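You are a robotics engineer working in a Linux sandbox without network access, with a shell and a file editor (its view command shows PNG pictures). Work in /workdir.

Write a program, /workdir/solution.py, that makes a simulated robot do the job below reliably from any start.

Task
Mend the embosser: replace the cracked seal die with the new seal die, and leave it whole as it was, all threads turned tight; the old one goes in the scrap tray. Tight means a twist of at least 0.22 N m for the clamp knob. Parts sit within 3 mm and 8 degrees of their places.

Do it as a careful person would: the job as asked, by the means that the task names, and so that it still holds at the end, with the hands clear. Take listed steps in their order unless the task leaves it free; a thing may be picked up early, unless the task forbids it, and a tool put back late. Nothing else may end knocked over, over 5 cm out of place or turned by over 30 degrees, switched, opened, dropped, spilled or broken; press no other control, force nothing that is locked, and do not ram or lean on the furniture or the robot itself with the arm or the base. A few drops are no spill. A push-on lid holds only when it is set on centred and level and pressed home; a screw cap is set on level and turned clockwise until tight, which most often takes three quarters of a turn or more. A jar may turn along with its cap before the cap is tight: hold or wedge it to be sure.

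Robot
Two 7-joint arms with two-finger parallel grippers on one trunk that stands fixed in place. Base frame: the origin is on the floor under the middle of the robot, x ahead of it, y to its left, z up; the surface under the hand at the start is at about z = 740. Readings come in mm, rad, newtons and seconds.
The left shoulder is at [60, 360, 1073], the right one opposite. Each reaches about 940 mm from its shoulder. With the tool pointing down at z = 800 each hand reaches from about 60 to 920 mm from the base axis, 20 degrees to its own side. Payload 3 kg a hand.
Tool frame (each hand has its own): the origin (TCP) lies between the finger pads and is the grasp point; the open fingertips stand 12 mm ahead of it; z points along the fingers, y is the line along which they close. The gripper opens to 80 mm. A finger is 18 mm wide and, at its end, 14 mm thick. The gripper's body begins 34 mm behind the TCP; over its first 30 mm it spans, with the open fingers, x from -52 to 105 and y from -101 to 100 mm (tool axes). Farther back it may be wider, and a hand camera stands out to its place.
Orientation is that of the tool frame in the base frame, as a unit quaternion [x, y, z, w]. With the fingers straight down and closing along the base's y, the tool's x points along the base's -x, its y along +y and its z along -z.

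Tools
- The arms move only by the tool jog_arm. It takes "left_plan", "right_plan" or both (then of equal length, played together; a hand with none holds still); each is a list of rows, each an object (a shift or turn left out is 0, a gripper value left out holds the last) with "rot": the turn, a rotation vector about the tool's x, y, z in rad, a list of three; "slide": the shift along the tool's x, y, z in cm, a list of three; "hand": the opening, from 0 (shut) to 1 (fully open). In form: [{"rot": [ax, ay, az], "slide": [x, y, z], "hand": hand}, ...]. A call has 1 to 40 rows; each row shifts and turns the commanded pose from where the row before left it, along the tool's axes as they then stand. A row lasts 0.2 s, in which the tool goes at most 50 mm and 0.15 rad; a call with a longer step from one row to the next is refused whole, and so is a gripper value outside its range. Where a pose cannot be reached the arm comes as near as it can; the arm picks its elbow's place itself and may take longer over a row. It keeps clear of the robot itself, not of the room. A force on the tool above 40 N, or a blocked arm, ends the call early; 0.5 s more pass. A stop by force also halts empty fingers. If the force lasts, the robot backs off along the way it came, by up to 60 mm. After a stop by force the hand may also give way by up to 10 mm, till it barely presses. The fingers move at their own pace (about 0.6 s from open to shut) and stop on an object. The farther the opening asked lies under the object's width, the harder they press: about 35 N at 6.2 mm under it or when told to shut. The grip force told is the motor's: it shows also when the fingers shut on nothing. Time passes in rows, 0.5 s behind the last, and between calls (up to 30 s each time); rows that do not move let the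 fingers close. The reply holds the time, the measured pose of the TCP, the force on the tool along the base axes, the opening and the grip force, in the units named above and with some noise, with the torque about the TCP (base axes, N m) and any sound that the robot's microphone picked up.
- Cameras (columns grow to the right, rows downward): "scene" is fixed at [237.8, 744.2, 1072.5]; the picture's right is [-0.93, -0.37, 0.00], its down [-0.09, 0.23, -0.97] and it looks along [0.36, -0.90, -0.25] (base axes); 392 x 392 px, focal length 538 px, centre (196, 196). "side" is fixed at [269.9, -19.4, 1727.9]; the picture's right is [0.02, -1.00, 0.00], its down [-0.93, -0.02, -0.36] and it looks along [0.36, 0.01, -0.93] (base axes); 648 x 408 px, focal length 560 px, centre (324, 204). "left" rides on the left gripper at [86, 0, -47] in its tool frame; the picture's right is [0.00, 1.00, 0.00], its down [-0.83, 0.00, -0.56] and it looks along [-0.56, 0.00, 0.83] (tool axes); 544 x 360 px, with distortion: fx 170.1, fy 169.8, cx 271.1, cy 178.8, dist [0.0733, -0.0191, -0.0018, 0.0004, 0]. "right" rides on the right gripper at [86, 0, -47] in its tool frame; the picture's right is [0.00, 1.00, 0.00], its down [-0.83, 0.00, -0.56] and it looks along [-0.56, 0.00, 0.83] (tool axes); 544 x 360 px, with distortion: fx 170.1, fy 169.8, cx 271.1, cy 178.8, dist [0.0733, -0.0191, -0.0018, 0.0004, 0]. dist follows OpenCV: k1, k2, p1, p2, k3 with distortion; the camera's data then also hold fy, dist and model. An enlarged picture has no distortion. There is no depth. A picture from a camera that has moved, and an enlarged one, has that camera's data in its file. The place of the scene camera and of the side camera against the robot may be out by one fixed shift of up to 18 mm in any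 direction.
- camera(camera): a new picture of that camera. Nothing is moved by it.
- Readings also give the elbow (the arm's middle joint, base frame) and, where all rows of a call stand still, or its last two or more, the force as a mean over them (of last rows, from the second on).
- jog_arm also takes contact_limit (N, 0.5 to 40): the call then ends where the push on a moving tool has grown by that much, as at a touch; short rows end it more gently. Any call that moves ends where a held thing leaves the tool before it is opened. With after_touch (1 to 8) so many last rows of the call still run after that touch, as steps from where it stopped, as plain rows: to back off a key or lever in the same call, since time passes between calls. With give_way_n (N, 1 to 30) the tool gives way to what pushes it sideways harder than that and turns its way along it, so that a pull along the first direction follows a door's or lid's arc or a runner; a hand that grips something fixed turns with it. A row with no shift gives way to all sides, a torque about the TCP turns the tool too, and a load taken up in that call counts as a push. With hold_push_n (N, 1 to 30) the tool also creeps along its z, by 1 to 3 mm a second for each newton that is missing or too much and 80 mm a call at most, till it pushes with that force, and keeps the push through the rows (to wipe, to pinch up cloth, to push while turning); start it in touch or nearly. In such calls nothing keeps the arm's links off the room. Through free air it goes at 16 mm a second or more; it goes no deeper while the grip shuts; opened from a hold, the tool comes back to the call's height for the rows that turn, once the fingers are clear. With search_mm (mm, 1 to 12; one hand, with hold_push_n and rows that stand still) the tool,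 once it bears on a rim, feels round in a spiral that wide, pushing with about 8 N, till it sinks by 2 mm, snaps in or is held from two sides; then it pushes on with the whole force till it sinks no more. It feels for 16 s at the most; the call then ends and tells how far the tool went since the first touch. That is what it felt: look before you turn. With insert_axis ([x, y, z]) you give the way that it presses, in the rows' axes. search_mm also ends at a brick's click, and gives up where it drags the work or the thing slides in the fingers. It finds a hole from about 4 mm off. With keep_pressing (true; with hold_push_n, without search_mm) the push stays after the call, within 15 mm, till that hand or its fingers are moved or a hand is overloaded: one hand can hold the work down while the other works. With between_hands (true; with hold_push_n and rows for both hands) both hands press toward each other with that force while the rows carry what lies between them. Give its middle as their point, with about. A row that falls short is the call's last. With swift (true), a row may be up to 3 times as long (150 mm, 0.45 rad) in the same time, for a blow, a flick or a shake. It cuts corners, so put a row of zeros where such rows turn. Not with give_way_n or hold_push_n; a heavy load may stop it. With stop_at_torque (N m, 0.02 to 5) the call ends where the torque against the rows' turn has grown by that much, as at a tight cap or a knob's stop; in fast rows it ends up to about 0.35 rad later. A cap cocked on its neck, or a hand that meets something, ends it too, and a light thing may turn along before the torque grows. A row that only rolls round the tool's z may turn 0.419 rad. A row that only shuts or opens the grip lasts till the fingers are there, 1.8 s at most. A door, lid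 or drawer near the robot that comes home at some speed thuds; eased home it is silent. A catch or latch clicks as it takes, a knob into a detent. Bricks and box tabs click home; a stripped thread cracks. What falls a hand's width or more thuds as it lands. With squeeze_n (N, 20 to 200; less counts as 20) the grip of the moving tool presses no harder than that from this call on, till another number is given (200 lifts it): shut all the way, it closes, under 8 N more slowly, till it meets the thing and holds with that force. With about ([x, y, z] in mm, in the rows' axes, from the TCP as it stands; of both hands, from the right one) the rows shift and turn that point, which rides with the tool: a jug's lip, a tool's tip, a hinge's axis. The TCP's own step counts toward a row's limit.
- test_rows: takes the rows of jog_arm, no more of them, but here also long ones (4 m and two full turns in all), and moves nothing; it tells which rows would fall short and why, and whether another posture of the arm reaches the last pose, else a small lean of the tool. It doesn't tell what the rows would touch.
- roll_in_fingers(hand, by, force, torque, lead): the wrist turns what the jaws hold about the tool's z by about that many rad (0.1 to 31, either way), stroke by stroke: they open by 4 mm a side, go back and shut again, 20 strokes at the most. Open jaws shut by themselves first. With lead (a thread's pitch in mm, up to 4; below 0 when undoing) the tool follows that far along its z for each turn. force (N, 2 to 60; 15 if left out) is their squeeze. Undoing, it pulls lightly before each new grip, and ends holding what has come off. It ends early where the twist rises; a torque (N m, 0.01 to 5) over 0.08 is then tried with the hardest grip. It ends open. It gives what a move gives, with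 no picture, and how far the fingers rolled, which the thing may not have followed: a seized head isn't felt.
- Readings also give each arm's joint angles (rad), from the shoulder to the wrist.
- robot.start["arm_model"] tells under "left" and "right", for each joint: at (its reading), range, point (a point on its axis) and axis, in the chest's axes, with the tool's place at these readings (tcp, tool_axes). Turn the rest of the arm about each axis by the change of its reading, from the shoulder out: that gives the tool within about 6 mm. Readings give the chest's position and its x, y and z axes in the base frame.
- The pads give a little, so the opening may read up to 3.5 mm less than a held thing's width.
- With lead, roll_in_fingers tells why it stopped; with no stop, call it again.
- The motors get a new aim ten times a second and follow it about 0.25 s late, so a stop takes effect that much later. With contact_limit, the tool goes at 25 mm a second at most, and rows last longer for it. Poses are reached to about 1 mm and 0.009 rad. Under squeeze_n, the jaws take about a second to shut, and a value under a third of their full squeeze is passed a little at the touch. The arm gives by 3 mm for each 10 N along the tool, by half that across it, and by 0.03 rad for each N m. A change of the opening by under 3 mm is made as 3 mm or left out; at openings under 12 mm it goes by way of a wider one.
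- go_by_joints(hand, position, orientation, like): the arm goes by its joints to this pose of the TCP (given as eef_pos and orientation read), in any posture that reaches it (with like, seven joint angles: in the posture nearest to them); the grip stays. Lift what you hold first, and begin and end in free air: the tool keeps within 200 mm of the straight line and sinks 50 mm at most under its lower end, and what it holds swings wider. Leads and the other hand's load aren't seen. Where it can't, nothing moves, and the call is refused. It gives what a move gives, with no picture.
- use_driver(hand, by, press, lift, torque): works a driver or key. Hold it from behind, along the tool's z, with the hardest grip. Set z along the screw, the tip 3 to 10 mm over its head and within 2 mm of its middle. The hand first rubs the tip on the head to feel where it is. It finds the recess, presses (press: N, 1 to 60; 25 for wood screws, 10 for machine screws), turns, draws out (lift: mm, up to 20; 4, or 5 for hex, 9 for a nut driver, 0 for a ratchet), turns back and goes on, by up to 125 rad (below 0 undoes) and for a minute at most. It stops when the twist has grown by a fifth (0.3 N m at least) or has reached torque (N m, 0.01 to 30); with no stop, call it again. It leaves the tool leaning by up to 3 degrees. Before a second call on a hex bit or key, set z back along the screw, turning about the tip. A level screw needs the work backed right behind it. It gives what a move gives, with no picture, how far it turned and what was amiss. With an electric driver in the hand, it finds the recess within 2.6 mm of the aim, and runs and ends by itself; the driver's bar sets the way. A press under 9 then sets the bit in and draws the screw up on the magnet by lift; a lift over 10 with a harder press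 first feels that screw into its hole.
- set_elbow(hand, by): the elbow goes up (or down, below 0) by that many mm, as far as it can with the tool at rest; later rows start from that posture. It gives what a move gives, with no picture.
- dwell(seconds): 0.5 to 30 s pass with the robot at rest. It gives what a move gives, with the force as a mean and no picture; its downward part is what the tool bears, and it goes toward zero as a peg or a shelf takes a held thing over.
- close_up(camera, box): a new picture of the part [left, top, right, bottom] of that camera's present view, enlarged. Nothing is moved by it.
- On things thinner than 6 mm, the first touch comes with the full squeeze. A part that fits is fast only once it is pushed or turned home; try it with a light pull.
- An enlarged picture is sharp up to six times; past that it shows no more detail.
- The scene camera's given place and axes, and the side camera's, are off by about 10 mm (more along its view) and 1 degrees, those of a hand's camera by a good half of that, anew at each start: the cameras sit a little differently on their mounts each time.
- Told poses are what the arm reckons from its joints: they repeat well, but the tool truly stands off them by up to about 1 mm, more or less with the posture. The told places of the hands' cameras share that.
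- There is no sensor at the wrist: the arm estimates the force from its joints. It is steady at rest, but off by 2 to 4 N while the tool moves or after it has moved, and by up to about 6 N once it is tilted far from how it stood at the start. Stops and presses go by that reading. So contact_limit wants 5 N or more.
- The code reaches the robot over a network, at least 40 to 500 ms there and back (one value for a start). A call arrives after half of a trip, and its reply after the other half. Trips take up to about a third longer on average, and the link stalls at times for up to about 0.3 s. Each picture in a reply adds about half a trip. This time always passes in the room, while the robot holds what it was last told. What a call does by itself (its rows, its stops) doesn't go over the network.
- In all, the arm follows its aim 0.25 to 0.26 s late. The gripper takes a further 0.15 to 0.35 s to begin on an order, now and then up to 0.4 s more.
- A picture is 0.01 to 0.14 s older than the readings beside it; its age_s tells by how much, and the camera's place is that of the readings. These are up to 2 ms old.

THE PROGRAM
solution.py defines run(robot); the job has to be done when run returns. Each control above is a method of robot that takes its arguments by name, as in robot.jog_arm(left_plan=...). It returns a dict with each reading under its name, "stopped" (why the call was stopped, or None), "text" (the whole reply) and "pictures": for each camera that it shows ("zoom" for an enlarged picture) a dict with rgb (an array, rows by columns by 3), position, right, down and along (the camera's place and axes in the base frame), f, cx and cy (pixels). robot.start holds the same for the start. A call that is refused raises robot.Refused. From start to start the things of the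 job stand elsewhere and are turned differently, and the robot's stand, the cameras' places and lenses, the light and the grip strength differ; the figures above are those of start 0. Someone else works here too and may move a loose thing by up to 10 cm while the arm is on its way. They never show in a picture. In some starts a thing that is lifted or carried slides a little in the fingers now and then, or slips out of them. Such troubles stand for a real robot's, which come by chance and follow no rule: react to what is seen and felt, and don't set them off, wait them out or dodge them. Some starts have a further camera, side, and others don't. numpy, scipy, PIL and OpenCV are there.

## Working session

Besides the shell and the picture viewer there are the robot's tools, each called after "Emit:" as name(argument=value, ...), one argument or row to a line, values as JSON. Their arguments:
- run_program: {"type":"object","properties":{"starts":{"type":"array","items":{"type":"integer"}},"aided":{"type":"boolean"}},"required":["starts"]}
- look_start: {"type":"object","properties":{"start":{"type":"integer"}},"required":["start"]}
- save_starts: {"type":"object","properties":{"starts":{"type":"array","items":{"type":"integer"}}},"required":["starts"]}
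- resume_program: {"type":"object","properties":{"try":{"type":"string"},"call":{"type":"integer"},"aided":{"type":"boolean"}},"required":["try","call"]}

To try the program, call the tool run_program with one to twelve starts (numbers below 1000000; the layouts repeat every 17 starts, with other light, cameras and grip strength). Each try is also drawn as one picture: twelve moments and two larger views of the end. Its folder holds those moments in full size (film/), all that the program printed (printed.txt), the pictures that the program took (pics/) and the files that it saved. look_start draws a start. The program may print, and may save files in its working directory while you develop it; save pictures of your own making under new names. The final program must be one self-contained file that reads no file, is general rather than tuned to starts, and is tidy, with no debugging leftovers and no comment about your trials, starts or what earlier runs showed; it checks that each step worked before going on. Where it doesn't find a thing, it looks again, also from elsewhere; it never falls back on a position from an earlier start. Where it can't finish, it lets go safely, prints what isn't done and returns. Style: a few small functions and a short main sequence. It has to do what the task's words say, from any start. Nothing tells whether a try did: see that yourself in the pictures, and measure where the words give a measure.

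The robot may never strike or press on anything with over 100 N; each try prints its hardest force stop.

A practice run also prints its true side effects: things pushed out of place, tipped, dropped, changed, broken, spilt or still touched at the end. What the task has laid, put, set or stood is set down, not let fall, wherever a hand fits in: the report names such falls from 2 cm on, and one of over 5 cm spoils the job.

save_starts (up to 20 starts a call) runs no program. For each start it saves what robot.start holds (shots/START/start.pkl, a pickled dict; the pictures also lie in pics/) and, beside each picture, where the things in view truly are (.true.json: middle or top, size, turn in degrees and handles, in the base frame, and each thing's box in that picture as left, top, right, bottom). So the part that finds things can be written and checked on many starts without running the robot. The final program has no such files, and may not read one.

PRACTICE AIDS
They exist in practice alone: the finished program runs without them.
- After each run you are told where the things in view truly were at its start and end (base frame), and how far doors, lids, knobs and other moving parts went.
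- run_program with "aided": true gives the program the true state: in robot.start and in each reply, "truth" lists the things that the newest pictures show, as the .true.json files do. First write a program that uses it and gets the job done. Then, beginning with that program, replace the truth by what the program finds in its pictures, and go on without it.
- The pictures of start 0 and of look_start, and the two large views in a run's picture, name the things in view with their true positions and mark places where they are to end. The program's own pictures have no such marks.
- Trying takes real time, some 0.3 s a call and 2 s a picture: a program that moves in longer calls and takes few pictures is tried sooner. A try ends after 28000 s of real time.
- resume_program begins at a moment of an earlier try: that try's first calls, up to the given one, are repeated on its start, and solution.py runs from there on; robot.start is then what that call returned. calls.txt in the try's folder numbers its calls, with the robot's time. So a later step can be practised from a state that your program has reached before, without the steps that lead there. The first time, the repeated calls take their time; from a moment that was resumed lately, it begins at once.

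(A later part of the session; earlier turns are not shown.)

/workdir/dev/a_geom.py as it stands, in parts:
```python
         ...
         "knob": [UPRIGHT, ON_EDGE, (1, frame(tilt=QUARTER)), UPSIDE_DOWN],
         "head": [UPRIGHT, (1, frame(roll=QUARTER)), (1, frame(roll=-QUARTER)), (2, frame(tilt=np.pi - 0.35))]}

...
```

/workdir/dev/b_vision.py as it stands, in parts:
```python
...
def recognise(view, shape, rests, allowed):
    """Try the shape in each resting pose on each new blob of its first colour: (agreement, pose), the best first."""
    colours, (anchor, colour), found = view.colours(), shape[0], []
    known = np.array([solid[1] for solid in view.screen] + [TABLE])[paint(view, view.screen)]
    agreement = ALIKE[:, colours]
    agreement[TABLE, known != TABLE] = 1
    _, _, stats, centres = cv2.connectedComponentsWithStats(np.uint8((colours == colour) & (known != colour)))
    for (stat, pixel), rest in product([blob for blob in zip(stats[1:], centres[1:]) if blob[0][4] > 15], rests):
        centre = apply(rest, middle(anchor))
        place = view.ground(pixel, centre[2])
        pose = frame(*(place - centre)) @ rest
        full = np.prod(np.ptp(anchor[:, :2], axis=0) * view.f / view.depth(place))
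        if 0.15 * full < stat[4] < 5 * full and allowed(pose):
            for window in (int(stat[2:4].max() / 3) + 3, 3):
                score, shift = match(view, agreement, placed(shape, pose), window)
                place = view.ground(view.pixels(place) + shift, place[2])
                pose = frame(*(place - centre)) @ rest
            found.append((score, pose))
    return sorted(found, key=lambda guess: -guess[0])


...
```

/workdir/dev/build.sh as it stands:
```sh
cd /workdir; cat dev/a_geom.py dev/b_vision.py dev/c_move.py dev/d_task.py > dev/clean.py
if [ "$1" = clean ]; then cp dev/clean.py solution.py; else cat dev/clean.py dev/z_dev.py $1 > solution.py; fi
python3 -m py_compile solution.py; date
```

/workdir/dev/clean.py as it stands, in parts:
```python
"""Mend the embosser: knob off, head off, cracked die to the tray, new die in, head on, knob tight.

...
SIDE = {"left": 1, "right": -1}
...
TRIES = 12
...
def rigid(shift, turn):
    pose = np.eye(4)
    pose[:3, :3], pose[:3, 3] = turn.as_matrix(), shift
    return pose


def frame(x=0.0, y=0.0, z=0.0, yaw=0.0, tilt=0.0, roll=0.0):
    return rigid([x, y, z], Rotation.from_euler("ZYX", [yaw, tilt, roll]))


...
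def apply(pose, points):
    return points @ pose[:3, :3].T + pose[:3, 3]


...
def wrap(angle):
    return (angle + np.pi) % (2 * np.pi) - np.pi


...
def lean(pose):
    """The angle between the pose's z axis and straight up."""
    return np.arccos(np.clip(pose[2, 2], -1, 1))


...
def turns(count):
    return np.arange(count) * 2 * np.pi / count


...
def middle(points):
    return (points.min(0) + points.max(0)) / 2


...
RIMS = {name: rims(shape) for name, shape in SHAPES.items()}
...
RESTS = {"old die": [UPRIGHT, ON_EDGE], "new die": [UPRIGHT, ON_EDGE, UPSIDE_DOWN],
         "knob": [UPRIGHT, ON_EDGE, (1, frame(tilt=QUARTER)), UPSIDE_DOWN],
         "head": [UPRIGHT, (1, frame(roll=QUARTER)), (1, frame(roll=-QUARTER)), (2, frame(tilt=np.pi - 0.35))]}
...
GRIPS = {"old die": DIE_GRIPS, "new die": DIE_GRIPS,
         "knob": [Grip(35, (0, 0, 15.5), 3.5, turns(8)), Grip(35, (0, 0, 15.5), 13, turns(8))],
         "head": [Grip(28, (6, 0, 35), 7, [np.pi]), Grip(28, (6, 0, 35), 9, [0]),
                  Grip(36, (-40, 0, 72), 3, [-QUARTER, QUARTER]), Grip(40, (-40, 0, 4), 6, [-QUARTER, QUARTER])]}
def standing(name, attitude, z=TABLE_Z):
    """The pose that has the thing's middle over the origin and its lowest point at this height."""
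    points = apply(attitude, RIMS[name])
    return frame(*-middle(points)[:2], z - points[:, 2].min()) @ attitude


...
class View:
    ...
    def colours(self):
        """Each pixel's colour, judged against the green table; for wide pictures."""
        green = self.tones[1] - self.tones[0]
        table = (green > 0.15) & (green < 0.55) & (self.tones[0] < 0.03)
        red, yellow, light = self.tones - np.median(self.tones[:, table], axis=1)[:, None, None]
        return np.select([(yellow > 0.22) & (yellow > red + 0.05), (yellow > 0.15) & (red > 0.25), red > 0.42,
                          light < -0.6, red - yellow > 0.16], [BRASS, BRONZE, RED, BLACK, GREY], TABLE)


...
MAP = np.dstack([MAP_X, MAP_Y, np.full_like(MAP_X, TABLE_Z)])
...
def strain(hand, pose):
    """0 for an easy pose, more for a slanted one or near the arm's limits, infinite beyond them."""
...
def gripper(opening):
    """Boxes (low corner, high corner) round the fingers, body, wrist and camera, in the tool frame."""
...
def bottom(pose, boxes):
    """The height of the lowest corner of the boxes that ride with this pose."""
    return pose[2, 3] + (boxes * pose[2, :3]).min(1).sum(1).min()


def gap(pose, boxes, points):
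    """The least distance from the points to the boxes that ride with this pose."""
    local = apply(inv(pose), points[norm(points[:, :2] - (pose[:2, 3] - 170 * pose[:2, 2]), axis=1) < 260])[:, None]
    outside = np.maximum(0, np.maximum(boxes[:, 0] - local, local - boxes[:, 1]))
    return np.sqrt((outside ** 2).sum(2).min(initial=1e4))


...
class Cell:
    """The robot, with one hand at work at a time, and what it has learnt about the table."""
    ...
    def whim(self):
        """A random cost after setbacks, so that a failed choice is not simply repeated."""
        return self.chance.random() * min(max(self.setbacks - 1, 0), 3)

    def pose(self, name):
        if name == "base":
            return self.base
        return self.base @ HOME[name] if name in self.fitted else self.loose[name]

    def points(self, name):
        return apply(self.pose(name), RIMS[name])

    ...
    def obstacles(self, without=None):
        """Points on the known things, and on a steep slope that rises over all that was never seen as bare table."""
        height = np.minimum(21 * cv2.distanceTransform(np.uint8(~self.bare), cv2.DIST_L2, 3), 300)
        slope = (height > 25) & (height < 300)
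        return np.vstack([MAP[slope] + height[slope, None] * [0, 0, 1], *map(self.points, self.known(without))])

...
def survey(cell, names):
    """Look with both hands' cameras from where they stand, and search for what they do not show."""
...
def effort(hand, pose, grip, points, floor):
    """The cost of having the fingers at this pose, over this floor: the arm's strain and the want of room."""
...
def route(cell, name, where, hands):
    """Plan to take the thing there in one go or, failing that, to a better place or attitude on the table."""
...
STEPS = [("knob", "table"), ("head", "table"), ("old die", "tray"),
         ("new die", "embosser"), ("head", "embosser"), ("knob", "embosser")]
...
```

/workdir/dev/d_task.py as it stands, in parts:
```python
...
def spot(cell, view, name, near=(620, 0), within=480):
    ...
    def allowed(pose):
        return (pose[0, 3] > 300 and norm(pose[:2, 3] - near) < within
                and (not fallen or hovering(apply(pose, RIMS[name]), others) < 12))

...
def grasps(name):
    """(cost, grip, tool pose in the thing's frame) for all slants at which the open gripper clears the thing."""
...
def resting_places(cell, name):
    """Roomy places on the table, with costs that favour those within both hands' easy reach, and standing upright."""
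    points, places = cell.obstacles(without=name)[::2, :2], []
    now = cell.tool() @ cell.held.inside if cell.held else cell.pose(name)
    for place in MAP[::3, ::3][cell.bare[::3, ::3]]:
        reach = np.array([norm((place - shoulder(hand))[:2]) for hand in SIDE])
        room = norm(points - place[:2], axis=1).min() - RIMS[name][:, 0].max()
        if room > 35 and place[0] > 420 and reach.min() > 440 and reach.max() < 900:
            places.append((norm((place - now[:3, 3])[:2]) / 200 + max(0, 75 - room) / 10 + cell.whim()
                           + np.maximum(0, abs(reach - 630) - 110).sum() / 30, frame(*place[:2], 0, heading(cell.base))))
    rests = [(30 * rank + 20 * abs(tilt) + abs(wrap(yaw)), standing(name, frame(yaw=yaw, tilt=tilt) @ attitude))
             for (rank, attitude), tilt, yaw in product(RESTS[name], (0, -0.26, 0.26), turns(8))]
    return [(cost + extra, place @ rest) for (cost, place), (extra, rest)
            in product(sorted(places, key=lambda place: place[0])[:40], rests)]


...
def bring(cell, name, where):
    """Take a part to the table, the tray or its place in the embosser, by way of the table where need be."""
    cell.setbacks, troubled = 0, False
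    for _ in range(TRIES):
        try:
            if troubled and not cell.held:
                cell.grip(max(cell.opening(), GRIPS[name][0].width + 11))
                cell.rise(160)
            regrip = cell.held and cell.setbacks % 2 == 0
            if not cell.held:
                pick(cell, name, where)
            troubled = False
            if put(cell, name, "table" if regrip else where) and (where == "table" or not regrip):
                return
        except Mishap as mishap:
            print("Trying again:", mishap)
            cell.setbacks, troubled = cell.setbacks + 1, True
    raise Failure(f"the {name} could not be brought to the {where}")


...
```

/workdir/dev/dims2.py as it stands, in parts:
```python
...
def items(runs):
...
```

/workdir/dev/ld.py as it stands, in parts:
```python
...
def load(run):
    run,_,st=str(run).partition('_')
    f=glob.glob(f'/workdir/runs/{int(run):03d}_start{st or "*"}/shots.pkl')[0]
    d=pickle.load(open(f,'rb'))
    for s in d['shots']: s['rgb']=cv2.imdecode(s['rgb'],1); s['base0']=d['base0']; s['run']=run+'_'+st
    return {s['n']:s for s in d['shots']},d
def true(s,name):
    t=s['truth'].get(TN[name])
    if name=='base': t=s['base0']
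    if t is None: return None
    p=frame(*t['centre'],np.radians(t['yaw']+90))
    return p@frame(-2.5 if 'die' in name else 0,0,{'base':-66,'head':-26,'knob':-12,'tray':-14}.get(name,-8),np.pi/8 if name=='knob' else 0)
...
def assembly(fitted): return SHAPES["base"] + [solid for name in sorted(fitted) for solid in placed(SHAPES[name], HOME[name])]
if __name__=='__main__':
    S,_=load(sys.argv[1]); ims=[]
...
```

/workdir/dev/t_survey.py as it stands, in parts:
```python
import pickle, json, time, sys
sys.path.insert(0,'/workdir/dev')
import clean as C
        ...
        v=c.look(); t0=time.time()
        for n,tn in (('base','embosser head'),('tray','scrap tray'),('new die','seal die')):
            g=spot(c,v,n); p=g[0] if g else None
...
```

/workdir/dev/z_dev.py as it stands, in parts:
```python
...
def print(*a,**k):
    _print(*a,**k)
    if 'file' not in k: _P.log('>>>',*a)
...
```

```bash
cd /workdir; cat > dev/t_plan.py <<'E'
# offline planner test with a kinematic stand-in for the robot
import pickle,sys,time,json,glob
sys.path.insert(0,'/workdir/dev')
import clean as C
from clean import *
TN={'base':'embosser head','new die':'seal die','tray':'scrap tray'}
def setup(st):
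    class R: start=pickle.load(open(f'/workdir/shots/{st}/start.pkl','rb'))
    T={}
    for f in glob.glob(f'/workdir/shots/{st}/pics/*.true.json'):
        j=json.load(open(f)); j=j['things'] if isinstance(j,dict) else j
        for t in j:
            if 'centre' in t: T[t['name']]=t
    c=Cell(R())
    c.call=lambda control,**a:{'pictures':R.start['pictures']}
    survey(c,['base','tray','new die'])
    P={n:frame(*T[t]['centre'][:2],740,np.radians(T[t]['yaw']+90)) for n,t in TN.items()}
    c.base=P.pop('base'); c.loose=P
    return c
def do(c,name,where,out,n=6):
    for k in range(n):
        t0=time.time()
        place,hand,grip,grasp,goal=route(c,name,where,SIDE); c.hand=hand
        pts=c.obstacles(without=name); a=c.pose(name)@grasp; b=goal@grasp
        sl=lambda p:180-np.degrees(lean(p))
        out.append('%s>%s %s(%d,%d)[%.0f/%.0f]%s%s'%(name[0],place[:2],hand[0].upper(),*goal[:2,3],effort(hand,a,grip,pts,700),effort(hand,b,grip,pts,700),
            ' slant %.0f/%.0f g%d lean %.0f'%(sl(a),sl(b),[g is grip for g in GRIPS[name]].index(True),np.degrees(lean(goal))) if max(sl(a),sl(b))>3 or grip is not GRIPS[name][0] else '', ' %.0fs'%(time.time()-t0) if time.time()-t0>2 else ''))
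        c.fitted.discard(name); c.loose.pop(name,None)
        if place=='embosser': c.fitted.add(name)
        else:
            if place=='table':   # it settles into the nearest rest
                for _,att in RESTS[name]:
                    up=goal[:3,:3]@att[2,:3]
                    if up[2]>0.9:
                        ax=np.cross(up,[0,0,1]); r=rigid([0,0,0],Rotation.from_rotvec(ax/max(norm(ax),1e-9)*np.arccos(min(1,up[2]))))
                        m=middle(apply(goal,RIMS[name])); g=goal.copy(); g[:3,3]=0
                        goal=frame(*m[:2])@standing(name,r@g); break
            c.loose[name]=goal
        if place==where and (where!='table' or lean(goal)<0.1): return True
if __name__=='__main__':
  for st in map(int,sys.argv[1:] or range(17)):
    c=setup(st); out=[]; t0=time.time()
    try:
        for name,where in STEPS: do(c,name,where,out)
    except Mishap as m: out.append('!!'+str(m))
    print(st,np.round(c.base[:2,3]),' '.join(out),'%.0fs'%(time.time()-t0))
E
python3 dev/t_plan.py
```

```text
0 [630. -50.] k>ta R(500,80)[2/0] h>ta R(591,-340)[2/0] o>tr L(625,230)[2/2] n>em L(590,-50)[0/2] h>em R(630,-50)[0/2] k>em R(670,-50)[0/0] 1s
1 [680. -50.] k>ta R(560,80)[2/0] h>ta R(561,-220)[2/0] o>tr L(675,230)[2/2] n>ta R(467,-10)[8/1] slant 8/8 g0 lean 0 n>em R(640,-50)[1/1] h>em R(680,-50)[0/2] k>em R(720,-50)[0/0] 1s
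2 [730.   0.] k>ta R(560,50)[5/0] h>ta R(531,-100)[3/0] o>tr L(725,280)[2/2] n>em L(690,0)[0/2] h>em L(730,0)[0/3] k>em L(770,0)[0/3] 1s
3 [680.   0.] k>ta R(560,-130)[2/0] h>ta R(501,199)[2/0] o>tr L(675,280)[2/2] n>em R(640,0)[0/1] h>em R(680,0)[0/2] k>em R(720,0)[0/0] 1s
4 [ 630. -150.] k>ta R(530,-10)[2/0] h>ta R(441,109)[2/0] o>tr R(625,130)[2/2] n>em R(590,-150)[1/2] h>em R(630,-150)[0/2] k>em R(670,-150)[0/0] 1s
5 [680. -50.] k>ta R(560,80)[2/0] h>ta R(471,-40)[2/0] o>tr L(675,230)[2/2] n>em L(640,-50)[1/2] h>em L(680,-50)[0/2] k>em R(720,-50)[0/0] 1s
6 [730. -50.] k>ta R(560,20)[3/0] h>ta R(561,-190)[2/0] o>tr L(725,230)[2/2] n>em R(690,-50)[0/2] h>em R(730,-50)[0/2] k>em R(770,-50)[0/1] 1s
7 [730. -50.] k>ta R(560,-100)[3/0] h>ta R(531,49)[2/0] o>tr L(725,230)[2/2] n>em R(690,-50)[0/2] h>em R(730,-50)[0/2] k>em R(770,-50)[0/1] 1s
8 [580. -50.] k>ta R(650,80)[2/0] h>ta R(561,-310)[2/0] o>tr L(575,230)[2/2] n>em R(540,-50)[1/2] h>em R(580,-50)[0/2] k>em R(620,-50)[0/0] 1s
9 [ 730. -100.] k>ta R(590,20)[2/0] h>ta R(501,-100)[2/0] o>tr L(725,180)[4/2] n>em R(690,-100)[1/2] h>em R(730,-100)[0/2] k>em R(770,-100)[0/0] 1s
10 [ 730. -150.] k>ta R(620,-10)[2/0] h>ta R(471,-40)[2/0] o>ta R(557,110)[2/0] o>tr L(725,130)[0/2] n>em R(690,-150)[3/1] h>em R(730,-150)[0/2] k>em R(770,-150)[0/0] 2s
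11 [ 730. -100.] k>ta R(590,20)[2/0] h>ta R(501,-100)[2/0] o>tr L(725,180)[4/2] n>em L(690,-100)[1/4] h>em R(730,-100)[0/2] k>em R(770,-100)[0/0] 1s
12 [ 580. -150.] k>ta R(680,-10)[2/0] h>ta R(531,-340)[2/0] o>tr R(575,130)[2/2] n>em R(540,-150)[0/2] h>em R(580,-150)[0/2] k>em R(620,-150)[0/0] 1s
13 [680. -50.] k>ta R(560,80)[2/0] h>ta R(471,-40)[2/0] o>tr L(675,230)[2/2] n>em R(640,-50)[0/2] h>em R(680,-50)[0/2] k>em R(720,-50)[0/0] 1s
14 [630.   0.] k>ta R(530,140)[2/0] h>ta R(651,-190)[2/0] o>tr L(625,280)[2/2] n>em L(590,0)[0/2] h>em R(630,0)[0/2] k>em R(670,0)[0/0] 1s
15 [630. -50.] k>ta R(500,80)[2/0] h>ta R(531,-220)[2/0] o>tr L(625,230)[2/2] n>em R(590,-50)[0/2] h>em R(630,-50)[0/2] k>em R(670,-50)[0/0] 1s
16 [630.  50.] k>ta R(440,-10)[2/0] h>ta R(591,-220)[2/0] o>tr L(625,330)[2/2] n>em L(590,50)[0/2] h>em R(630,50)[0/2] k>em R(670,50)[0/0] 1s
```

View /workdir/start0/pics/000_right.png

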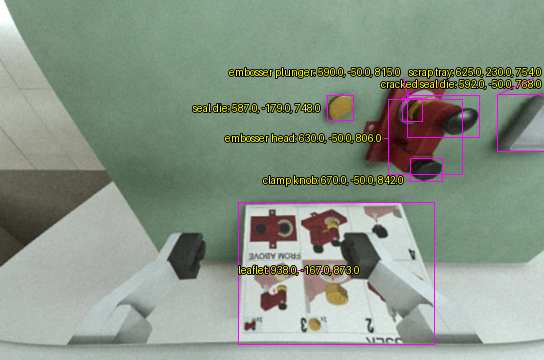

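```bash
cd /workdir; python3 - <<'E'
s=open('dev/b_vision.py').read()
s=s.replace("""            found.append((score, pose))
    return sorted(found, key=lambda guess: -guess[0])""","""            found.append((score, pose))
    return sorted((guess for guess in found if allowed(guess[1])), key=lambda guess: -guess[0])""")
open('dev/b_vision.py','w').write(s)
s=open('dev/d_task.py').read()
s=s.replace("return (pose[0, 3] > 300 and","return (300 < pose[0, 3] < 960 and")
open('dev/d_task.py','w').write(s)
E
bash dev/build.sh clean
cat > dev/t_plan2.py <<'E'
import sys; sys.path.insert(0,'/workdir/dev')
from t_plan import *
rng=np.random.default_rng(int(sys.argv[1]))
for name in sys.argv[2].split(','):
  for r,(rank,att) in enumerate(RESTS[name]):
    if r==0: continue
    for trial in range(int(sys.argv[3])):
        st=int(rng.integers(17)); c=setup(st); c.fitted={'old die'} if name!='new die' else set()
        if name=='knob': c.fitted={'old die','head'}
        if name=='old die': c.fitted=set()
        while True:
            xy=c.base[:2,3]+rng.uniform(-200,200,2)*[0.8,1]-[60,0]; yaw=rng.uniform(-3.14,3.14)
            p=frame(*xy,0,yaw)@standing(name,att); c.loose[name]=p
            o=c.obstacles(without=name); P=c.points(name)
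            if norm(o[:,None,:2]-P[None,::5,:2],axis=2).min()>25 and xy[0]>430: break
        out=[]; t0=time.time()
        try: ok=do(c,name,{'old die':'tray'}.get(name,'embosser'),out)
        except Mishap as m: out.append('!!'+str(m)); ok=False
        print('OK ' if ok else 'BAD',name,r,st,np.round(xy),'%.0f'%np.degrees(yaw),' | '.join(out),flush=True)
E
python3 dev/t_plan2.py 1 "head,knob,new die,old die" 4
```

```text
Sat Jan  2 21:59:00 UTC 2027
BAD head 1 8 [ 521. -243.] -2 !!the head cannot be reached
BAD head 1 8 [ 523. -192.] 78 h>ta R(591,-269)[1/0] slant 0/0 g2 lean 90 | h>ta R(591,-269)[0/0] slant 0/0 g2 lean 90 | h>ta R(591,-269)[0/0] slant 0/0 g2 lean 90 | h>ta R(591,-269)[0/0] slant 0/0 g2 lean 90 | h>ta R(591,-269)[0/0] slant 0/0 g2 lean 90 | h>ta R(591,-269)[0/0] slant 0/0 g2 lean 90
OK  head 1 16 [440.  90.] -86 h>ta R(574,-193)[0/0] slant 0/0 g2 lean 90 | h>ta R(620,-218)[5/5] slant 37/53 g2 lean 0 | h>em R(630,50)[1/2]
OK  head 1 4 [ 460. -196.] -173 h>ta R(439,-11)[9/5] slant 45/45 g2 lean 0 | h>em R(630,-150)[0/2]
OK  head 2 6 [552. -95.] -58 h>ta R(561,-190)[9/5] slant 37/53 g2 lean 0 | h>em R(730,-50)[0/2]
BAD head 2 1 [496. -64.] -147 h>ta R(526,64)[0/1] slant 0/0 g3 lean 90 | h>ta R(526,64)[0/0] slant 0/0 g3 lean 90 | h>ta R(526,64)[0/0] slant 0/0 g3 lean 90 | h>ta R(526,64)[0/0] slant 0/0 g3 lean 90 | h>ta R(526,64)[0/0] slant 0/0 g3 lean 90 | h>ta R(526,64)[0/0] slant 0/0 g3 lean 90
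OK  head 2 11 [ 707. -287.] 111 h>ta R(526,-85)[0/0] slant 0/0 g2 lean 90 | h>ta R(501,-110)[0/0] slant 0/0 g2 lean 90 | h>ta R(501,-10)[4/5] slant 37/53 g2 lean 0 | h>em R(730,-100)[0/2]
OK  head 2 10 [ 732. -285.] -171 h>ta R(501,-50)[0/0] slant 0/0 g2 lean 90 | h>ta R(501,-10)[4/5] slant 37/53 g2 lean 0 | h>em R(730,-150)[0/2]
OK  head 3 7 [622.  52.] -156 h>ta L(561,69)[6/4] slant 55/38 g3 lean 90 | h>ta R(531,79)[7/5] slant 37/53 g2 lean 0 | h>em R(730,-50)[0/2]
OK  head 3 1 [ 513. -139.] 18 h>ta R(600,-218)[6/4] slant 55/38 g3 lean 90 | h>ta R(561,-260)[0/0] slant 0/0 g2 lean 90 | h>ta R(561,-220)[4/5] slant 37/53 g2 lean 0 | h>em R(680,-50)[0/2]
OK  head 3 8 [662.  75.] 173 h>ta R(547,-310)[6/2] slant 13/13 g0 lean 160 | h>ta R(586,-325)[6/4] slant 55/38 g3 lean 90 | h>ta R(591,-350)[0/0] slant 0/0 g3 lean 90 | h>ta R(591,-310)[6/5] slant 37/53 g2 lean 0 | h>em R(580,-50)[0/2]
OK  head 3 9 [602.  79.] 166 h>ta R(561,90)[6/4] slant 55/38 g3 lean 90 | h>ta L(531,79)[4/5] slant 37/53 g2 lean 0 | h>em R(730,-100)[0/2]
OK  knob 1 14 [499.  85.] -102 k>ta L(503,140)[8/8] slant 30/45 g0 lean 15 | k>em L(670,0)[0/0]
OK  knob 1 10 [622.  40.] -119 k>ta R(601,20)[0/0] | k>ta R(533,20)[3/5] slant 30/45 g0 lean 15 | k>em R(770,-150)[0/0]
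OK  knob 1 11 [ 522. -263.] -104 k>ta L(500,-43)[3/6] slant 22/53 g0 lean 15 | k>em R(770,-100)[0/0]
BAD knob 1 10 [827. -59.] 132 !!the knob cannot be reached
OK  knob 2 11 [ 593. -143.] 12 k>ta R(548,-160)[0/0] | k>ta R(530,-96)[7/6] slant 22/53 g1 lean 15 | k>em R(770,-100)[0/0]
OK  knob 2 0 [ 461. -140.] -29 k>ta R(556,80)[10/6] slant 45/30 g0 lean 15 | k>em R(670,-50)[0/0]
OK  knob 2 0 [ 688. -171.] -142 k>ta R(530,83)[5/7] slant 30/45 g0 lean 15 | k>em R(670,-50)[0/0]
OK  knob 2 8 [ 486. -195.] 20 k>ta L(488,-220)[1/1] slant 8/8 g0 lean 90 | k>ta R(592,-282)[3/7] slant 22/53 g0 lean 15 | k>em R(620,-50)[0/0]
OK  knob 3 13 [502.  36.] 20 k>ta R(480,29)[3/5] slant 30/45 g1 lean 105 3s | k>ta R(442,-7)[2/6] slant 22/53 g0 lean 15 | k>em R(720,-50)[0/0]
OK  knob 3 9 [645.  67.] 128 k>ta R(480,0)[6/6] slant 22/53 g1 lean 105 3s | k>ta R(511,-10)[0/0] | k>ta R(502,-37)[4/6] slant 22/53 g0 lean 15 | k>em R(770,-100)[0/0]
OK  knob 3 13 [513. 116.] -123 k>ta R(578,80)[3/5] slant 30/45 g1 lean 105 3s | k>ta L(586,80)[8/6] slant 30/45 g0 lean 15 | k>em R(720,-50)[0/0]
OK  knob 3 3 [637. 170.] -179 k>ta L(500,80)[0/0] slant 0/0 g1 lean 180 | k>ta R(500,31)[8/7] slant 22/53 g1 lean 105 3s | k>ta R(500,23)[5/5] slant 30/45 g0 lean 15 | k>em R(720,0)[0/0]
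OK  new die 1 13 [ 768. -144.] 77 n>ta R(559,-220)[2/6] slant 22/53 g0 lean 15 | n>em R(640,-50)[0/2]
BAD new die 1 2 [819. 105.] 75 !!the new die cannot be reached
OK  new die 1 9 [767.  55.] 146 n>ta L(597,50)[2/0] | n>ta L(559,50)[3/5] slant 30/45 g0 lean 15 | n>em R(690,-100)[0/2]
OK  new die 1 12 [ 649. -311.] -44 n>ta R(441,-38)[5/5] slant 30/45 g0 lean 15 | n>em R(540,-150)[0/2]
OK  new die 2 12 [657.  -1.] -131 n>ta L(682,-10)[0/0] 3s | n>ta L(440,-17)[3/6] slant 22/53 g0 lean 105 3s | n>ta L(440,-9)[3/5] slant 30/45 g0 lean 15 | n>em L(540,-150)[0/2]
OK  new die 2 7 [ 518. -183.] 90 n>ta R(567,-220)[2/6] slant 22/53 g0 lean 105 3s | n>ta R(559,-220)[2/6] slant 22/53 g0 lean 15 | n>em R(690,-50)[0/2]
OK  new die 2 5 [ 560. -148.] 89 n>ta R(537,-220)[2/6] slant 22/53 g0 lean 105 3s | n>ta L(470,50)[6/6] slant 22/53 g0 lean 15 | n>em L(640,-50)[0/2]
OK  new die 2 1 [ 575. -215.] -47 n>ta R(567,-220)[3/6] slant 22/53 g0 lean 105 4s | n>ta R(559,-220)[2/6] slant 22/53 g0 lean 15 | n>em R(640,-50)[0/2]
OK  old die 1 14 [582. 155.] 84 o>ta R(499,-250)[8/8] slant 22/53 g0 lean 15 | o>tr L(625,280)[0/2]
OK  old die 1 5 [ 739. -195.] -27 o>ta R(529,-220)[5/6] slant 22/53 g0 lean 15 | o>tr L(675,230)[0/2]
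OK  old die 1 2 [614. 178.] 168 o>ta L(530,140)[4/6] slant 22/53 g0 lean 15 | o>tr L(725,280)[0/2]
OK  old die 1 9 [ 828. -283.] 117 o>ta R(567,-160)[2/2] slant 17/17 g0 lean 90 | o>ta R(469,-40)[3/5] slant 30/45 g0 lean 15 | o>tr L(725,180)[0/2]
```

```bash
cd /workdir; python3 - <<'E'
s=open('dev/d_task.py').read()
s=s.replace("""    rests = [(30 * rank + 20 * abs(tilt) + abs(wrap(yaw)), standing(name, frame(yaw=yaw, tilt=tilt) @ attitude))
""","""    liked = 2 * cell.whim()
    rests = [(30 * rank + 20 * abs(tilt) + abs(wrap(yaw - liked)), standing(name, frame(yaw=yaw, tilt=tilt) @ attitude))
""")
s=s.replace("""    cell.setbacks, troubled = 0, False
    for _ in range(TRIES):
""","""    troubled = False
    for cell.setbacks in range(TRIES):
""")
s=s.replace("""            cell.setbacks, troubled = cell.setbacks + 1, True
""","""            troubled = True
""")
open('dev/d_task.py','w').write(s)
s=open('dev/t_plan.py').read()
s=s.replace("""        t0=time.time()
        place,hand""","""        t0=time.time(); c.setbacks=k
        place,hand""").replace("n=6","n=8")
open('dev/t_plan.py','w').write(s)
E
bash dev/build.sh clean
cat > /tmp/t.py <<'E'
import sys; sys.path.insert(0,'/workdir/dev')
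from t_plan import *
c=setup(8); c.fitted={'old die'}; name='head'
c.loose[name]=frame(521,-243,0,np.radians(-2))@standing(name,RESTS[name][1][1])
print({k:np.round(v[:3,3]) for k,v in c.loose.items()})
pts=c.obstacles(without=name); pose=c.pose(name); floor=c.points(name)[:,2].min()
for cost,grip,grasp in grasps(name):
    p=pose@grasp
    if p[2,2]<-0.55: print(grip.width,'slant %.0f'%(180-np.degrees(lean(p))),'bottom %.0f'%(bottom(p,gripper(grip.width+10))-floor),[round(strain(h,p),1) for h in SIDE],'gap %.0f'%gap(p,gripper(grip.width+10),pts))
E
python3 /tmp/t.py;  python3 dev/t_plan2.py 1 "head" 8 | cut -c1-330
```

```text
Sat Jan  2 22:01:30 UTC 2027
{'new die': array([ 588., -165.,  740.]), 'tray': array([575., 230., 740.]), 'head': array([ 524., -203.,  760.])}
36 slant 15 bottom 8 [np.float64(1.6), inf] gap 0
36 slant 8 bottom 9 [np.float64(0.8), inf] gap 0
36 slant 0 bottom 11 [np.float64(0.9), inf] gap 0
36 slant 8 bottom 9 [np.float64(3.4), inf] gap 0
36 slant 15 bottom 8 [inf, inf] gap 0
36 slant 22 bottom 8 [inf, inf] gap 0
36 slant 30 bottom 7 [inf, inf] gap 0
36 slant 37 bottom 6 [inf, inf] gap 0
36 slant 45 bottom 6 [inf, inf] gap 0
36 slant 52 bottom 5 [inf, inf] gap 0
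36 slant 52 bottom -39 [inf, inf] gap 0
36 slant 45 bottom -25 [inf, inf] gap 0
36 slant 37 bottom -10 [inf, inf] gap 0
36 slant 30 bottom 5 [inf, inf] gap 0
36 slant 22 bottom 8 [inf, inf] gap 0
36 slant 15 bottom 8 [inf, inf] gap 0
36 slant 8 bottom 9 [inf, inf] gap 0
36 slant 0 bottom 11 [inf, inf] gap 0
36 slant 8 bottom 9 [inf, inf] gap 0
36 slant 15 bottom 8 [inf, inf] gap 0
36 slant 22 bottom 8 [inf, np.float64(2.4)] gap 0
40 slant 53 bottom -37 [np.float64(5.5), inf] gap 0
40 slant 45 bottom -23 [np.float64(4.7), inf] gap 0
40 slant 38 bottom -8 [np.float64(3.9), inf] gap 0
40 slant 30 bottom 7 [np.float64(3.1), inf] gap 0
40 slant 23 bottom 10 [np.float64(2.4), inf] gap 0
40 slant 15 bottom 11 [np.float64(1.6), inf] gap 0
40 slant 8 bottom 12 [np.float64(0.8), inf] gap 0
40 slant 0 bottom 14 [np.float64(0.0), inf] gap 0
40 slant 8 bottom 12 [np.float64(0.8), inf] gap 0
40 slant 15 bottom 11 [np.float64(1.6), inf] gap 0
40 slant 22 bottom 10 [np.float64(4.3), inf] gap 0
40 slant 22 bottom 10 [inf, inf] gap 0
40 slant 15 bottom 11 [inf, inf] gap 0
40 slant 8 bottom 12 [inf, inf] gap 0
40 slant 0 bottom 14 [inf, inf] gap 0
40 slant 8 bottom 12 [inf, np.float64(0.8)] gap 0
40 slant 15 bottom 11 [inf, np.float64(1.6)] gap 0
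40 slant 22 bottom 10 [inf, np.float64(2.4)] gap 0
40 slant 30 bottom 9 [inf, np.float64(3.1)] gap 0
40 slant 38 bottom 9 [inf, np.float64(3.9)] gap 0
40 slant 45 bottom 8 [inf, np.float64(4.7)] gap 0
40 slant 52 bottom 7 [inf, np.float64(5.5)] gap 0
BAD head 1 8 [ 521. -243.] -2 !!the head cannot be reached
OK  head 1 8 [ 523. -192.] 78 h>ta R(591,-269)[1/0] slant 0/0 g2 lean 90 | h>ta R(591,-269)[0/0] slant 0/0 g2 lean 90 | h>ta R(544,-283)[0/0] slant 0/0 g2 lean 90 | h>ta R(591,-308)[5/5] slant 45/45 g2 lean 0 | h>em R(580,-50)[0/2]
OK  head 1 16 [440.  90.] -86 h>ta R(574,-193)[0/0] slant 0/0 g2 lean 90 | h>ta R(620,-218)[5/5] slant 37/53 g2 lean 0 | h>em R(630,50)[1/2]
OK  head 1 4 [ 460. -196.] -173 h>ta R(439,-11)[9/5] slant 45/45 g2 lean 0 | h>em R(630,-150)[0/2]
OK  head 1 6 [ 774. -225.] -146 h>ta R(561,-149)[0/0] slant 0/0 g2 lean 90 | h>ta R(561,-149)[0/0] slant 0/0 g2 lean 90 | h>ta R(489,-128)[0/0] slant 0/0 g2 lean 90 | h>ta R(531,-158)[8/5] slant 37/53 g2 lean 0 | h>em R(730,-50)[0/2]
BAD head 1 1 [502. -95.] -58 h>ta R(526,95)[0/0] slant 0/0 g3 lean 90 | h>ta R(526,95)[0/0] slant 0/0 g3 lean 90 | h>ta R(473,64)[0/0] slant 0/0 g3 lean 90 | h>ta L(473,64)[0/0] slant 0/0 g2 lean 90 | h>ta L(540,108)[0/0] slant 0/0 g2 lean 90 | h>ta R(459,81)[0/0] slant 0/0 g2 lean 90 | h>ta R(498,39)[0/0] slant 0/0 g2 lean 90 |
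OK  head 1 7 [ 644. -217.] 154 h>ta R(544,-163)[1/0] slant 0/0 g2 lean 90 | h>ta R(561,-188)[5/5] slant 37/53 g2 lean 0 | h>em R(730,-50)[0/2]
OK  head 1 14 [ 609. -153.] -139 h>ta R(651,-179)[0/0] slant 0/0 g3 lean 90 | h>ta R(651,-149)[0/0] slant 0/0 g2 lean 90 | h>ta R(609,-218)[0/0] slant 0/0 g2 lean 90 | h>ta R(635,-276)[0/0] slant 0/0 g2 lean 90 | h>ta R(651,-191)[6/5] slant 37/53 g2 lean 0 | h>em R(630,0)[0/2]
OK  head 2 15 [439.   3.] 42 h>ta R(561,-260)[5/0] slant 0/0 g3 lean 90 | h>ta R(561,-250)[4/5] slant 37/53 g2 lean 0 | h>em R(630,-50)[0/2]
OK  head 2 7 [520.  73.] 103 h>ta R(561,69)[0/0] slant 0/0 g2 lean 90 | h>ta R(531,79)[7/5] slant 37/53 g2 lean 0 | h>em R(730,-50)[0/2]
OK  head 2 7 [ 518. -224.] 167 h>ta R(586,-205)[0/0] slant 0/0 g2 lean 90 | h>ta R(561,-230)[0/0] slant 0/0 g2 lean 90 | h>ta R(558,-191)[4/5] slant 37/53 g2 lean 0 | h>em L(730,-50)[0/5]
OK  head 2 15 [ 652. -224.] -120 h>ta R(531,-260)[0/0] slant 0/0 g2 lean 90 | h>ta R(561,-250)[4/5] slant 37/53 g2 lean 0 | h>em R(630,-50)[0/2]
OK  head 2 15 [ 432. -218.] -82 h>ta R(561,-220)[6/5] slant 37/53 g2 lean 0 | h>em R(630,-50)[0/2]
OK  head 2 4 [501. -20.] 88 h>ta R(471,-50)[0/0] slant 0/0 g2 lean 90 | h>ta R(438,18)[6/5] slant 37/53 g2 lean 0 | h>em R(630,-150)[0/2]
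BAD head 2 14 [499. 165.] 5 !!the head cannot be reached
OK  head 2 2 [ 607. -130.] -5 h>ta R(591,-160)[4/5] slant 37/53 g2 lean 0 | h>em R(730,0)[0/3]
OK  head 3 12 [ 627. -329.] 118 h>ta R(604,-313)[6/4] slant 55/38 g3 lean 90 | h>ta R(620,-338)[4/5] slant 37/53 g2 lean 0 | h>em R(580,-150)[1/2]
OK  head 3 6 [561. -73.] -22 h>ta L(570,78)[5/5] slant 48/45 g3 lean 90 | h>ta L(561,150)[0/0] slant 0/0 g2 lean 90 | h>ta L(561,109)[5/5] slant 45/45 g2 lean 0 | h>em R(730,-50)[0/2]
OK  head 3 2 [549. 186.] 69 h>ta R(570,-128)[7/5] slant 48/45 g3 lean 90 | h>ta R(561,-200)[0/0] slant 0/0 g2 lean 90 | h>ta R(528,-131)[4/5] slant 37/53 g2 lean 0 | h>em R(730,0)[1/3]
OK  head 3 10 [ 590. -310.] -8 h>ta R(510,-8)[6/4] slant 55/38 g3 lean 90 | h>ta R(501,-50)[0/0] slant 0/0 g2 lean 90 | h>ta R(470,21)[5/4] slant 52/38 g2 lean 0 | h>ta L(468,20)[0/0] | h>em R(730,-150)[0/2]
BAD head 3 1 [583. 145.] -34 h>ta L(540,78)[6/4] slant 55/38 g3 lean 90 | h>ta L(484,106)[0/0] slant 0/0 g2 lean 90 | h>ta R(459,81)[0/0] slant 0/0 g2 lean 90 | h>ta R(473,64)[0/0] slant 0/0 g2 lean 90 | h>ta R(540,108)[0/0] slant 0/0 g2 lean 90 | h>ta R(459,81)[0/0] slant 0/0 g2 lean 90 | h>ta R(498,39)[0/0] slant 0/0 g2 lean 9
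OK  head 3 10 [606. -24.] -12 h>ta R(540,51)[5/5] slant 48/45 g3 lean 90 | h>ta R(531,9)[0/0] slant 0/0 g2 lean 90 | h>ta R(470,21)[5/5] slant 45/45 g2 lean 0 | h>ta L(468,20)[0/0] | h>em R(730,-150)[0/2]
OK  head 3 6 [602. 129.] 166 h>ta L(561,69)[5/5] slant 48/45 g3 lean 90 | h>ta R(561,79)[12/5] slant 37/53 g2 lean 0 | h>em R(730,-50)[0/2]
OK  head 3 4 [ 464. -104.] -166 h>ta R(496,5)[6/4] slant 55/38 g3 lean 90 | h>ta R(471,30)[0/0] slant 0/0 g2 lean 90 | h>ta L(438,-8)[7/5] slant 45/45 g2 lean 0 | h>em R(630,-150)[0/2]
```

```bash
cd /workdir; python3 - <<'E'
s=open('dev/d_task.py').read()
s=s.replace("""    for place in MAP[::3, ::3][cell.bare[::3, ::3]]:
""","""    roomy = 75 if lean(now) < 0.5 else 180
    for place in MAP[::3, ::3][cell.bare[::3, ::3]]:
""").replace("max(0, 75 - room) / 10","max(0, roomy - room) / 10")
open('dev/d_task.py','w').write(s)
s=open('dev/t_plan2.py').read()
s=s.replace("        out=[]; t0","        c.bare|=(norm(MAP[...,:2]-xy,axis=2)<170)&(MAP[...,0]<850)\n        out=[]; t0").replace("' | '.join(out)","len(out),' | '.join(out)")
open('dev/t_plan2.py','w').write(s)
E
bash dev/build.sh clean; python3 dev/t_plan2.py 1 "head" 8 | sed 's/slant //g; s/h>ta //g; s/lean //g'| cut -c1-250
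```

```text
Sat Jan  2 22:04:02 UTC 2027
OK  head 1 8 [ 521. -243.] -2 5 R(591,-299)[1/1] 8/8 g3 90 | R(591,-299)[0/0] 0/0 g2 90 | R(549,-338)[0/0] 0/0 g2 90 | R(558,-339)[4/5] 37/53 g2 0 | h>em R(580,-50)[0/2]
OK  head 1 8 [ 523. -192.] 78 5 R(591,-299)[1/0] 0/0 g2 90 | R(591,-299)[0/0] 0/0 g2 90 | R(574,-313)[0/0] 0/0 g2 90 | R(591,-341)[6/4] 52/38 g2 0 | h>em R(580,-50)[0/2]
OK  head 1 16 [440.  90.] -86 5 R(591,-299)[0/0] 0/0 g2 90 | R(591,-299)[0/0] 0/0 g2 90 | R(604,-313)[0/0] 0/0 g2 90 | R(650,-308)[4/5] 37/53 g2 0 | h>em R(630,50)[1/2]
OK  head 1 4 [ 460. -196.] -173 2 R(531,-398)[9/5] 45/45 g2 0 | h>em R(630,-150)[0/2]
OK  head 1 6 [ 774. -225.] -146 5 R(591,-299)[0/0] 0/0 g2 90 | R(591,-299)[0/0] 0/0 g2 90 | R(519,-278)[0/0] 0/0 g2 90 | R(591,-338)[5/5] 45/45 g2 0 | h>em R(730,-50)[0/2]
OK  head 1 1 [502. -95.] -58 5 R(591,-299)[0/0] 0/0 g2 90 | R(591,-299)[0/0] 0/0 g2 90 | R(574,-313)[0/0] 0/0 g2 90 | R(588,-309)[4/5] 37/53 g2 0 | h>em R(680,-50)[0/2]
OK  head 1 7 [ 644. -217.] 154 3 R(544,-223)[1/0] 0/0 g2 90 | R(561,-248)[5/5] 37/53 g2 0 | h>em R(730,-50)[0/2]
OK  head 1 14 [ 609. -153.] -139 5 R(621,-299)[0/0] 0/0 g3 90 | R(621,-299)[0/0] 0/0 g2 90 | R(579,-338)[1/0] 0/0 g2 90 | R(621,-338)[4/6] 37/53 g2 0 | h>em R(630,0)[0/2]
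OK  head 2 15 [439.   3.] 42 3 L(531,-320)[0/0] 0/0 g2 90 | R(528,-281)[5/5] 45/45 g2 0 | h>em L(630,-50)[3/2]
OK  head 2 7 [520.  73.] 103 3 R(531,69)[0/0] 0/0 g2 90 | R(531,109)[6/5] 37/53 g2 0 | h>em R(730,-50)[0/2]
OK  head 2 7 [ 518. -224.] 167 4 R(586,-265)[0/0] 0/0 g2 90 | R(561,-290)[0/0] 0/0 g2 90 | R(558,-251)[4/6] 37/53 g2 0 | h>em L(730,-50)[3/5]
OK  head 2 15 [ 652. -224.] -120 2 R(528,-281)[9/6] 37/53 g2 0 | h>em L(630,-50)[3/2]
OK  head 2 15 [ 432. -218.] -82 2 R(498,-281)[6/6] 37/53 g2 0 | h>em L(630,-50)[2/2]
OK  head 2 4 [501. -20.] 88 3 R(471,-50)[0/0] 0/0 g2 90 | R(531,-400)[6/5] 37/53 g2 0 | h>em R(630,-150)[0/2]
OK  head 2 14 [499. 165.] 5 3 R(621,-380)[0/0] 0/0 g2 90 | R(621,-340)[4/5] 37/53 g2 0 | h>em R(630,0)[0/2]
OK  head 2 2 [ 607. -130.] -5 2 R(591,-250)[4/5] 37/53 g2 0 | h>em R(730,0)[0/3]
OK  head 3 12 [ 627. -329.] 118 8 R(526,-384)[6/4] 55/38 g3 90 | R(526,-384)[2/2] 15/15 g3 90 | R(545,-426)[2/2] 15/15 g3 90 | R(473,-415)[0/0] 0/0 g2 90 | R(498,-399)[6/5] 37/53 g2 0 | R(558,-371)[0/0] 0/0 g2 0 | R(619,-341)[0/1] 0/0 g1 0 | h>em R(5
OK  head 3 6 [561. -73.] -22 4 L(570,78)[5/5] 48/45 g3 90 | L(514,106)[0/0] 0/0 g2 90 | L(528,81)[7/5] 37/53 g2 0 | h>em R(730,-50)[0/2]
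OK  head 3 2 [549. 186.] 69 5 R(616,-265)[5/7] 42/52 g3 90 | R(591,-290)[0/0] 0/0 g2 90 | R(588,-251)[4/6] 37/53 g2 0 | R(530,-98)[0/0] 0/0 g1 0 | h>em L(730,0)[0/3]
OK  head 3 10 [ 590. -310.] -8 5 R(556,-385)[6/4] 55/38 g3 90 | R(501,9)[0/0] 0/0 g3 90 | R(500,51)[5/5] 45/45 g2 0 | L(531,51)[0/0] | h>em R(730,-150)[0/2]
OK  head 3 1 [583. 145.] -34 5 R(616,-355)[4/6] 42/52 g3 90 | R(591,-380)[0/0] 0/0 g2 90 | R(588,-341)[5/5] 45/45 g2 0 | R(531,-191)[0/0] 0/0 g1 0 | h>em L(680,-50)[0/2]
OK  head 3 10 [606. -24.] -12 5 R(540,51)[5/5] 48/45 g3 90 | R(501,9)[0/0] 0/0 g2 90 | R(500,51)[5/5] 45/45 g2 0 | L(531,51)[0/0] | h>em R(730,-150)[0/2]
OK  head 3 6 [602. 129.] 166 5 R(591,-299)[6/4] 55/38 g3 90 | R(591,-299)[0/0] 0/0 g2 90 | R(519,-278)[0/0] 0/0 g2 90 | R(591,-338)[5/5] 45/45 g2 0 | h>em R(730,-50)[0/2]
OK  head 3 4 [ 464. -104.] -166 6 R(531,-359)[6/4] 55/38 g3 90 | R(531,-359)[2/2] 22/22 g2 90 | R(531,-359)[2/2] 22/22 g2 90 | R(528,-440)[4/2] 22/22 g2 90 | R(528,-399)[8/5] 37/53 g2 0 | h>em R(630,-150)[0/2]
```

```bash
cd /workdir; cat > /tmp/t.py <<'E'
import sys; sys.path.insert(0,'/workdir/dev')
from clean import *
pts=np.array([[0,0,0.]])
def tip_cost(name,pose,rank,hand):
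    best=np.inf
    for cost,grip,grasp in grasps(name):
        e=effort(hand,pose@grasp,grip,pts,740)
        if e==np.inf: continue
        for (r,att),tilt,yaw in product(RESTS[name],(0,-.26,.26),turns(8)):
            if r>=rank: continue
            g=frame(*middle(apply(pose,RIMS[name]))[:2])@standing(name,frame(yaw=yaw,tilt=tilt)@att)
            best=min(best,cost+e+effort(hand,g@grasp,grip,pts,740)+20*abs(tilt))
    return best
for name in ('head','knob','new die'):
  for i,(rank,att) in enumerate(RESTS[name]):
    if rank==0: continue
    for xy in ((580,-300),(540,-100),(520,80)):
        print(name,i,xy,' '.join('%3.0f/%3.0f'%tuple(tip_cost(name,frame(*xy,0,y)@standing(name,att),rank,h) for h in SIDE) for y in turns(8)),flush=True)
E
python3 /tmp/t.py
```

```text
head 1 (580, -300) inf/inf inf/ 14 inf/ 13 inf/ 13 inf/ 13 inf/ 13  13/inf inf/inf
head 1 (540, -100)  15/inf inf/ 15 inf/ 13 inf/ 13 inf/ 13 inf/ 13  13/ 14  13/inf
head 1 (520, 80)  13/inf  13/inf  13/ 13 inf/inf inf/ 17 inf/ 13 inf/ 13  13/inf
head 2 (580, -300) inf/ 13 inf/inf inf/inf inf/inf inf/inf inf/ 14 inf/ 13 inf/ 13
head 2 (540, -100) inf/ 13 inf/ 13  13/inf  13/inf inf/inf inf/inf  16/ 13 inf/ 13
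head 2 (520, 80) inf/ 13 inf/ 13  14/ 13  13/inf  13/inf  13/inf  13/ 17 inf/inf
head 3 (580, -300)  19/ 16  19/ 16  23/ 21 inf/ 16  16/ 16  16/ 16  18/ 21 inf/ 21
head 3 (540, -100)  16/ 16  16/ 16  16/ 16  16/ 21  16/ 16  16/ 16  16/ 16  16/ 16
head 3 (520, 80)  16/ 16  16/ 16  16/ 16  16/ 16  16/ 16  21/ 16  17/ 16  16/ 16
knob 1 (580, -300)  16/ 13 inf/ 13 inf/ 13 inf/ 13 inf/ 13 inf/ 13  18/ 13  16/ 13
knob 1 (540, -100)  13/ 13  13/ 13 inf/ 13  15/ 13  13/ 13  13/ 13  13/ 13  13/ 13
knob 1 (520, 80)  13/ 13  13/ 13  13/ 13  13/ 13  13/ 13  13/ 15  13/ 15  13/ 13
knob 2 (580, -300) inf/ 13 inf/ 13  18/ 13  16/ 13  16/ 13 inf/ 13 inf/ 13 inf/ 13
knob 2 (540, -100)  13/ 13  13/ 13  13/ 13  13/ 13  13/ 13  13/ 13 inf/ 13  15/ 13
knob 2 (520, 80)  13/ 13  13/ 15  13/ 15  13/ 13  13/ 13  13/ 13  13/ 13  13/ 13
knob 3 (580, -300)  18/ 15 inf/ 15  19/ 15  18/ 15  18/ 15 inf/ 15  19/ 15  18/ 15
knob 3 (540, -100)  15/ 15  15/ 15  15/ 15  15/ 15  15/ 15  15/ 15  15/ 15  15/ 15
knob 3 (520, 80)  15/ 15  15/ 15  15/ 15  15/ 15  15/ 15  15/ 15  15/ 15  15/ 15
new die 1 (580, -300)  16/ 13 inf/ 13 inf/ 13 inf/ 13 inf/ 13 inf/ 13  17/ 13  16/ 13
new die 1 (540, -100)  13/ 13  13/ 13 inf/ 13  15/ 13  13/ 13  13/ 13  13/ 13  13/ 13
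new die 1 (520, 80)  13/ 13  13/ 13  13/ 13  13/ 13  13/ 13  13/ 15  13/ 15  13/ 13
new die 2 (580, -300)  18/ 13 inf/ 13 inf/ 13 inf/ 13 inf/ 14 inf/ 15  18/ 15  18/ 13
new die 2 (540, -100)  13/ 13  15/ 13 inf/ 13  15/ 13  13/ 13  13/ 15  13/ 15  13/ 14
new die 2 (520, 80)  13/ 13  14/ 13  15/ 13  15/ 13  13/ 13  13/ 15  13/ 17  13/ 15
```

```bash
cd /workdir; sed -i 's/(1, frame(roll=QUARTER)), (1, frame(roll=-QUARTER)), (2, frame(tilt=np.pi - 0.35))\]}/(1, frame(yaw=np.pi, roll=QUARTER)), (1, frame(roll=-QUARTER)),\n                  (2, frame(tilt=np.pi - 0.35))]}/' dev/a_geom.py; grep -n -A4 '^RESTS' dev/a_geom.py; bash dev/build.sh
```

```text
174:RESTS = {"old die": [UPRIGHT, ON_EDGE], "new die": [UPRIGHT, ON_EDGE, UPSIDE_DOWN],
175-         "knob": [UPRIGHT, ON_EDGE, (1, frame(tilt=QUARTER)), UPSIDE_DOWN],
176-         "head": [UPRIGHT, (1, frame(yaw=np.pi, roll=QUARTER)), (1, frame(roll=-QUARTER)),
177-                  (2, frame(tilt=np.pi - 0.35))]}
178-
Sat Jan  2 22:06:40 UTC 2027
```

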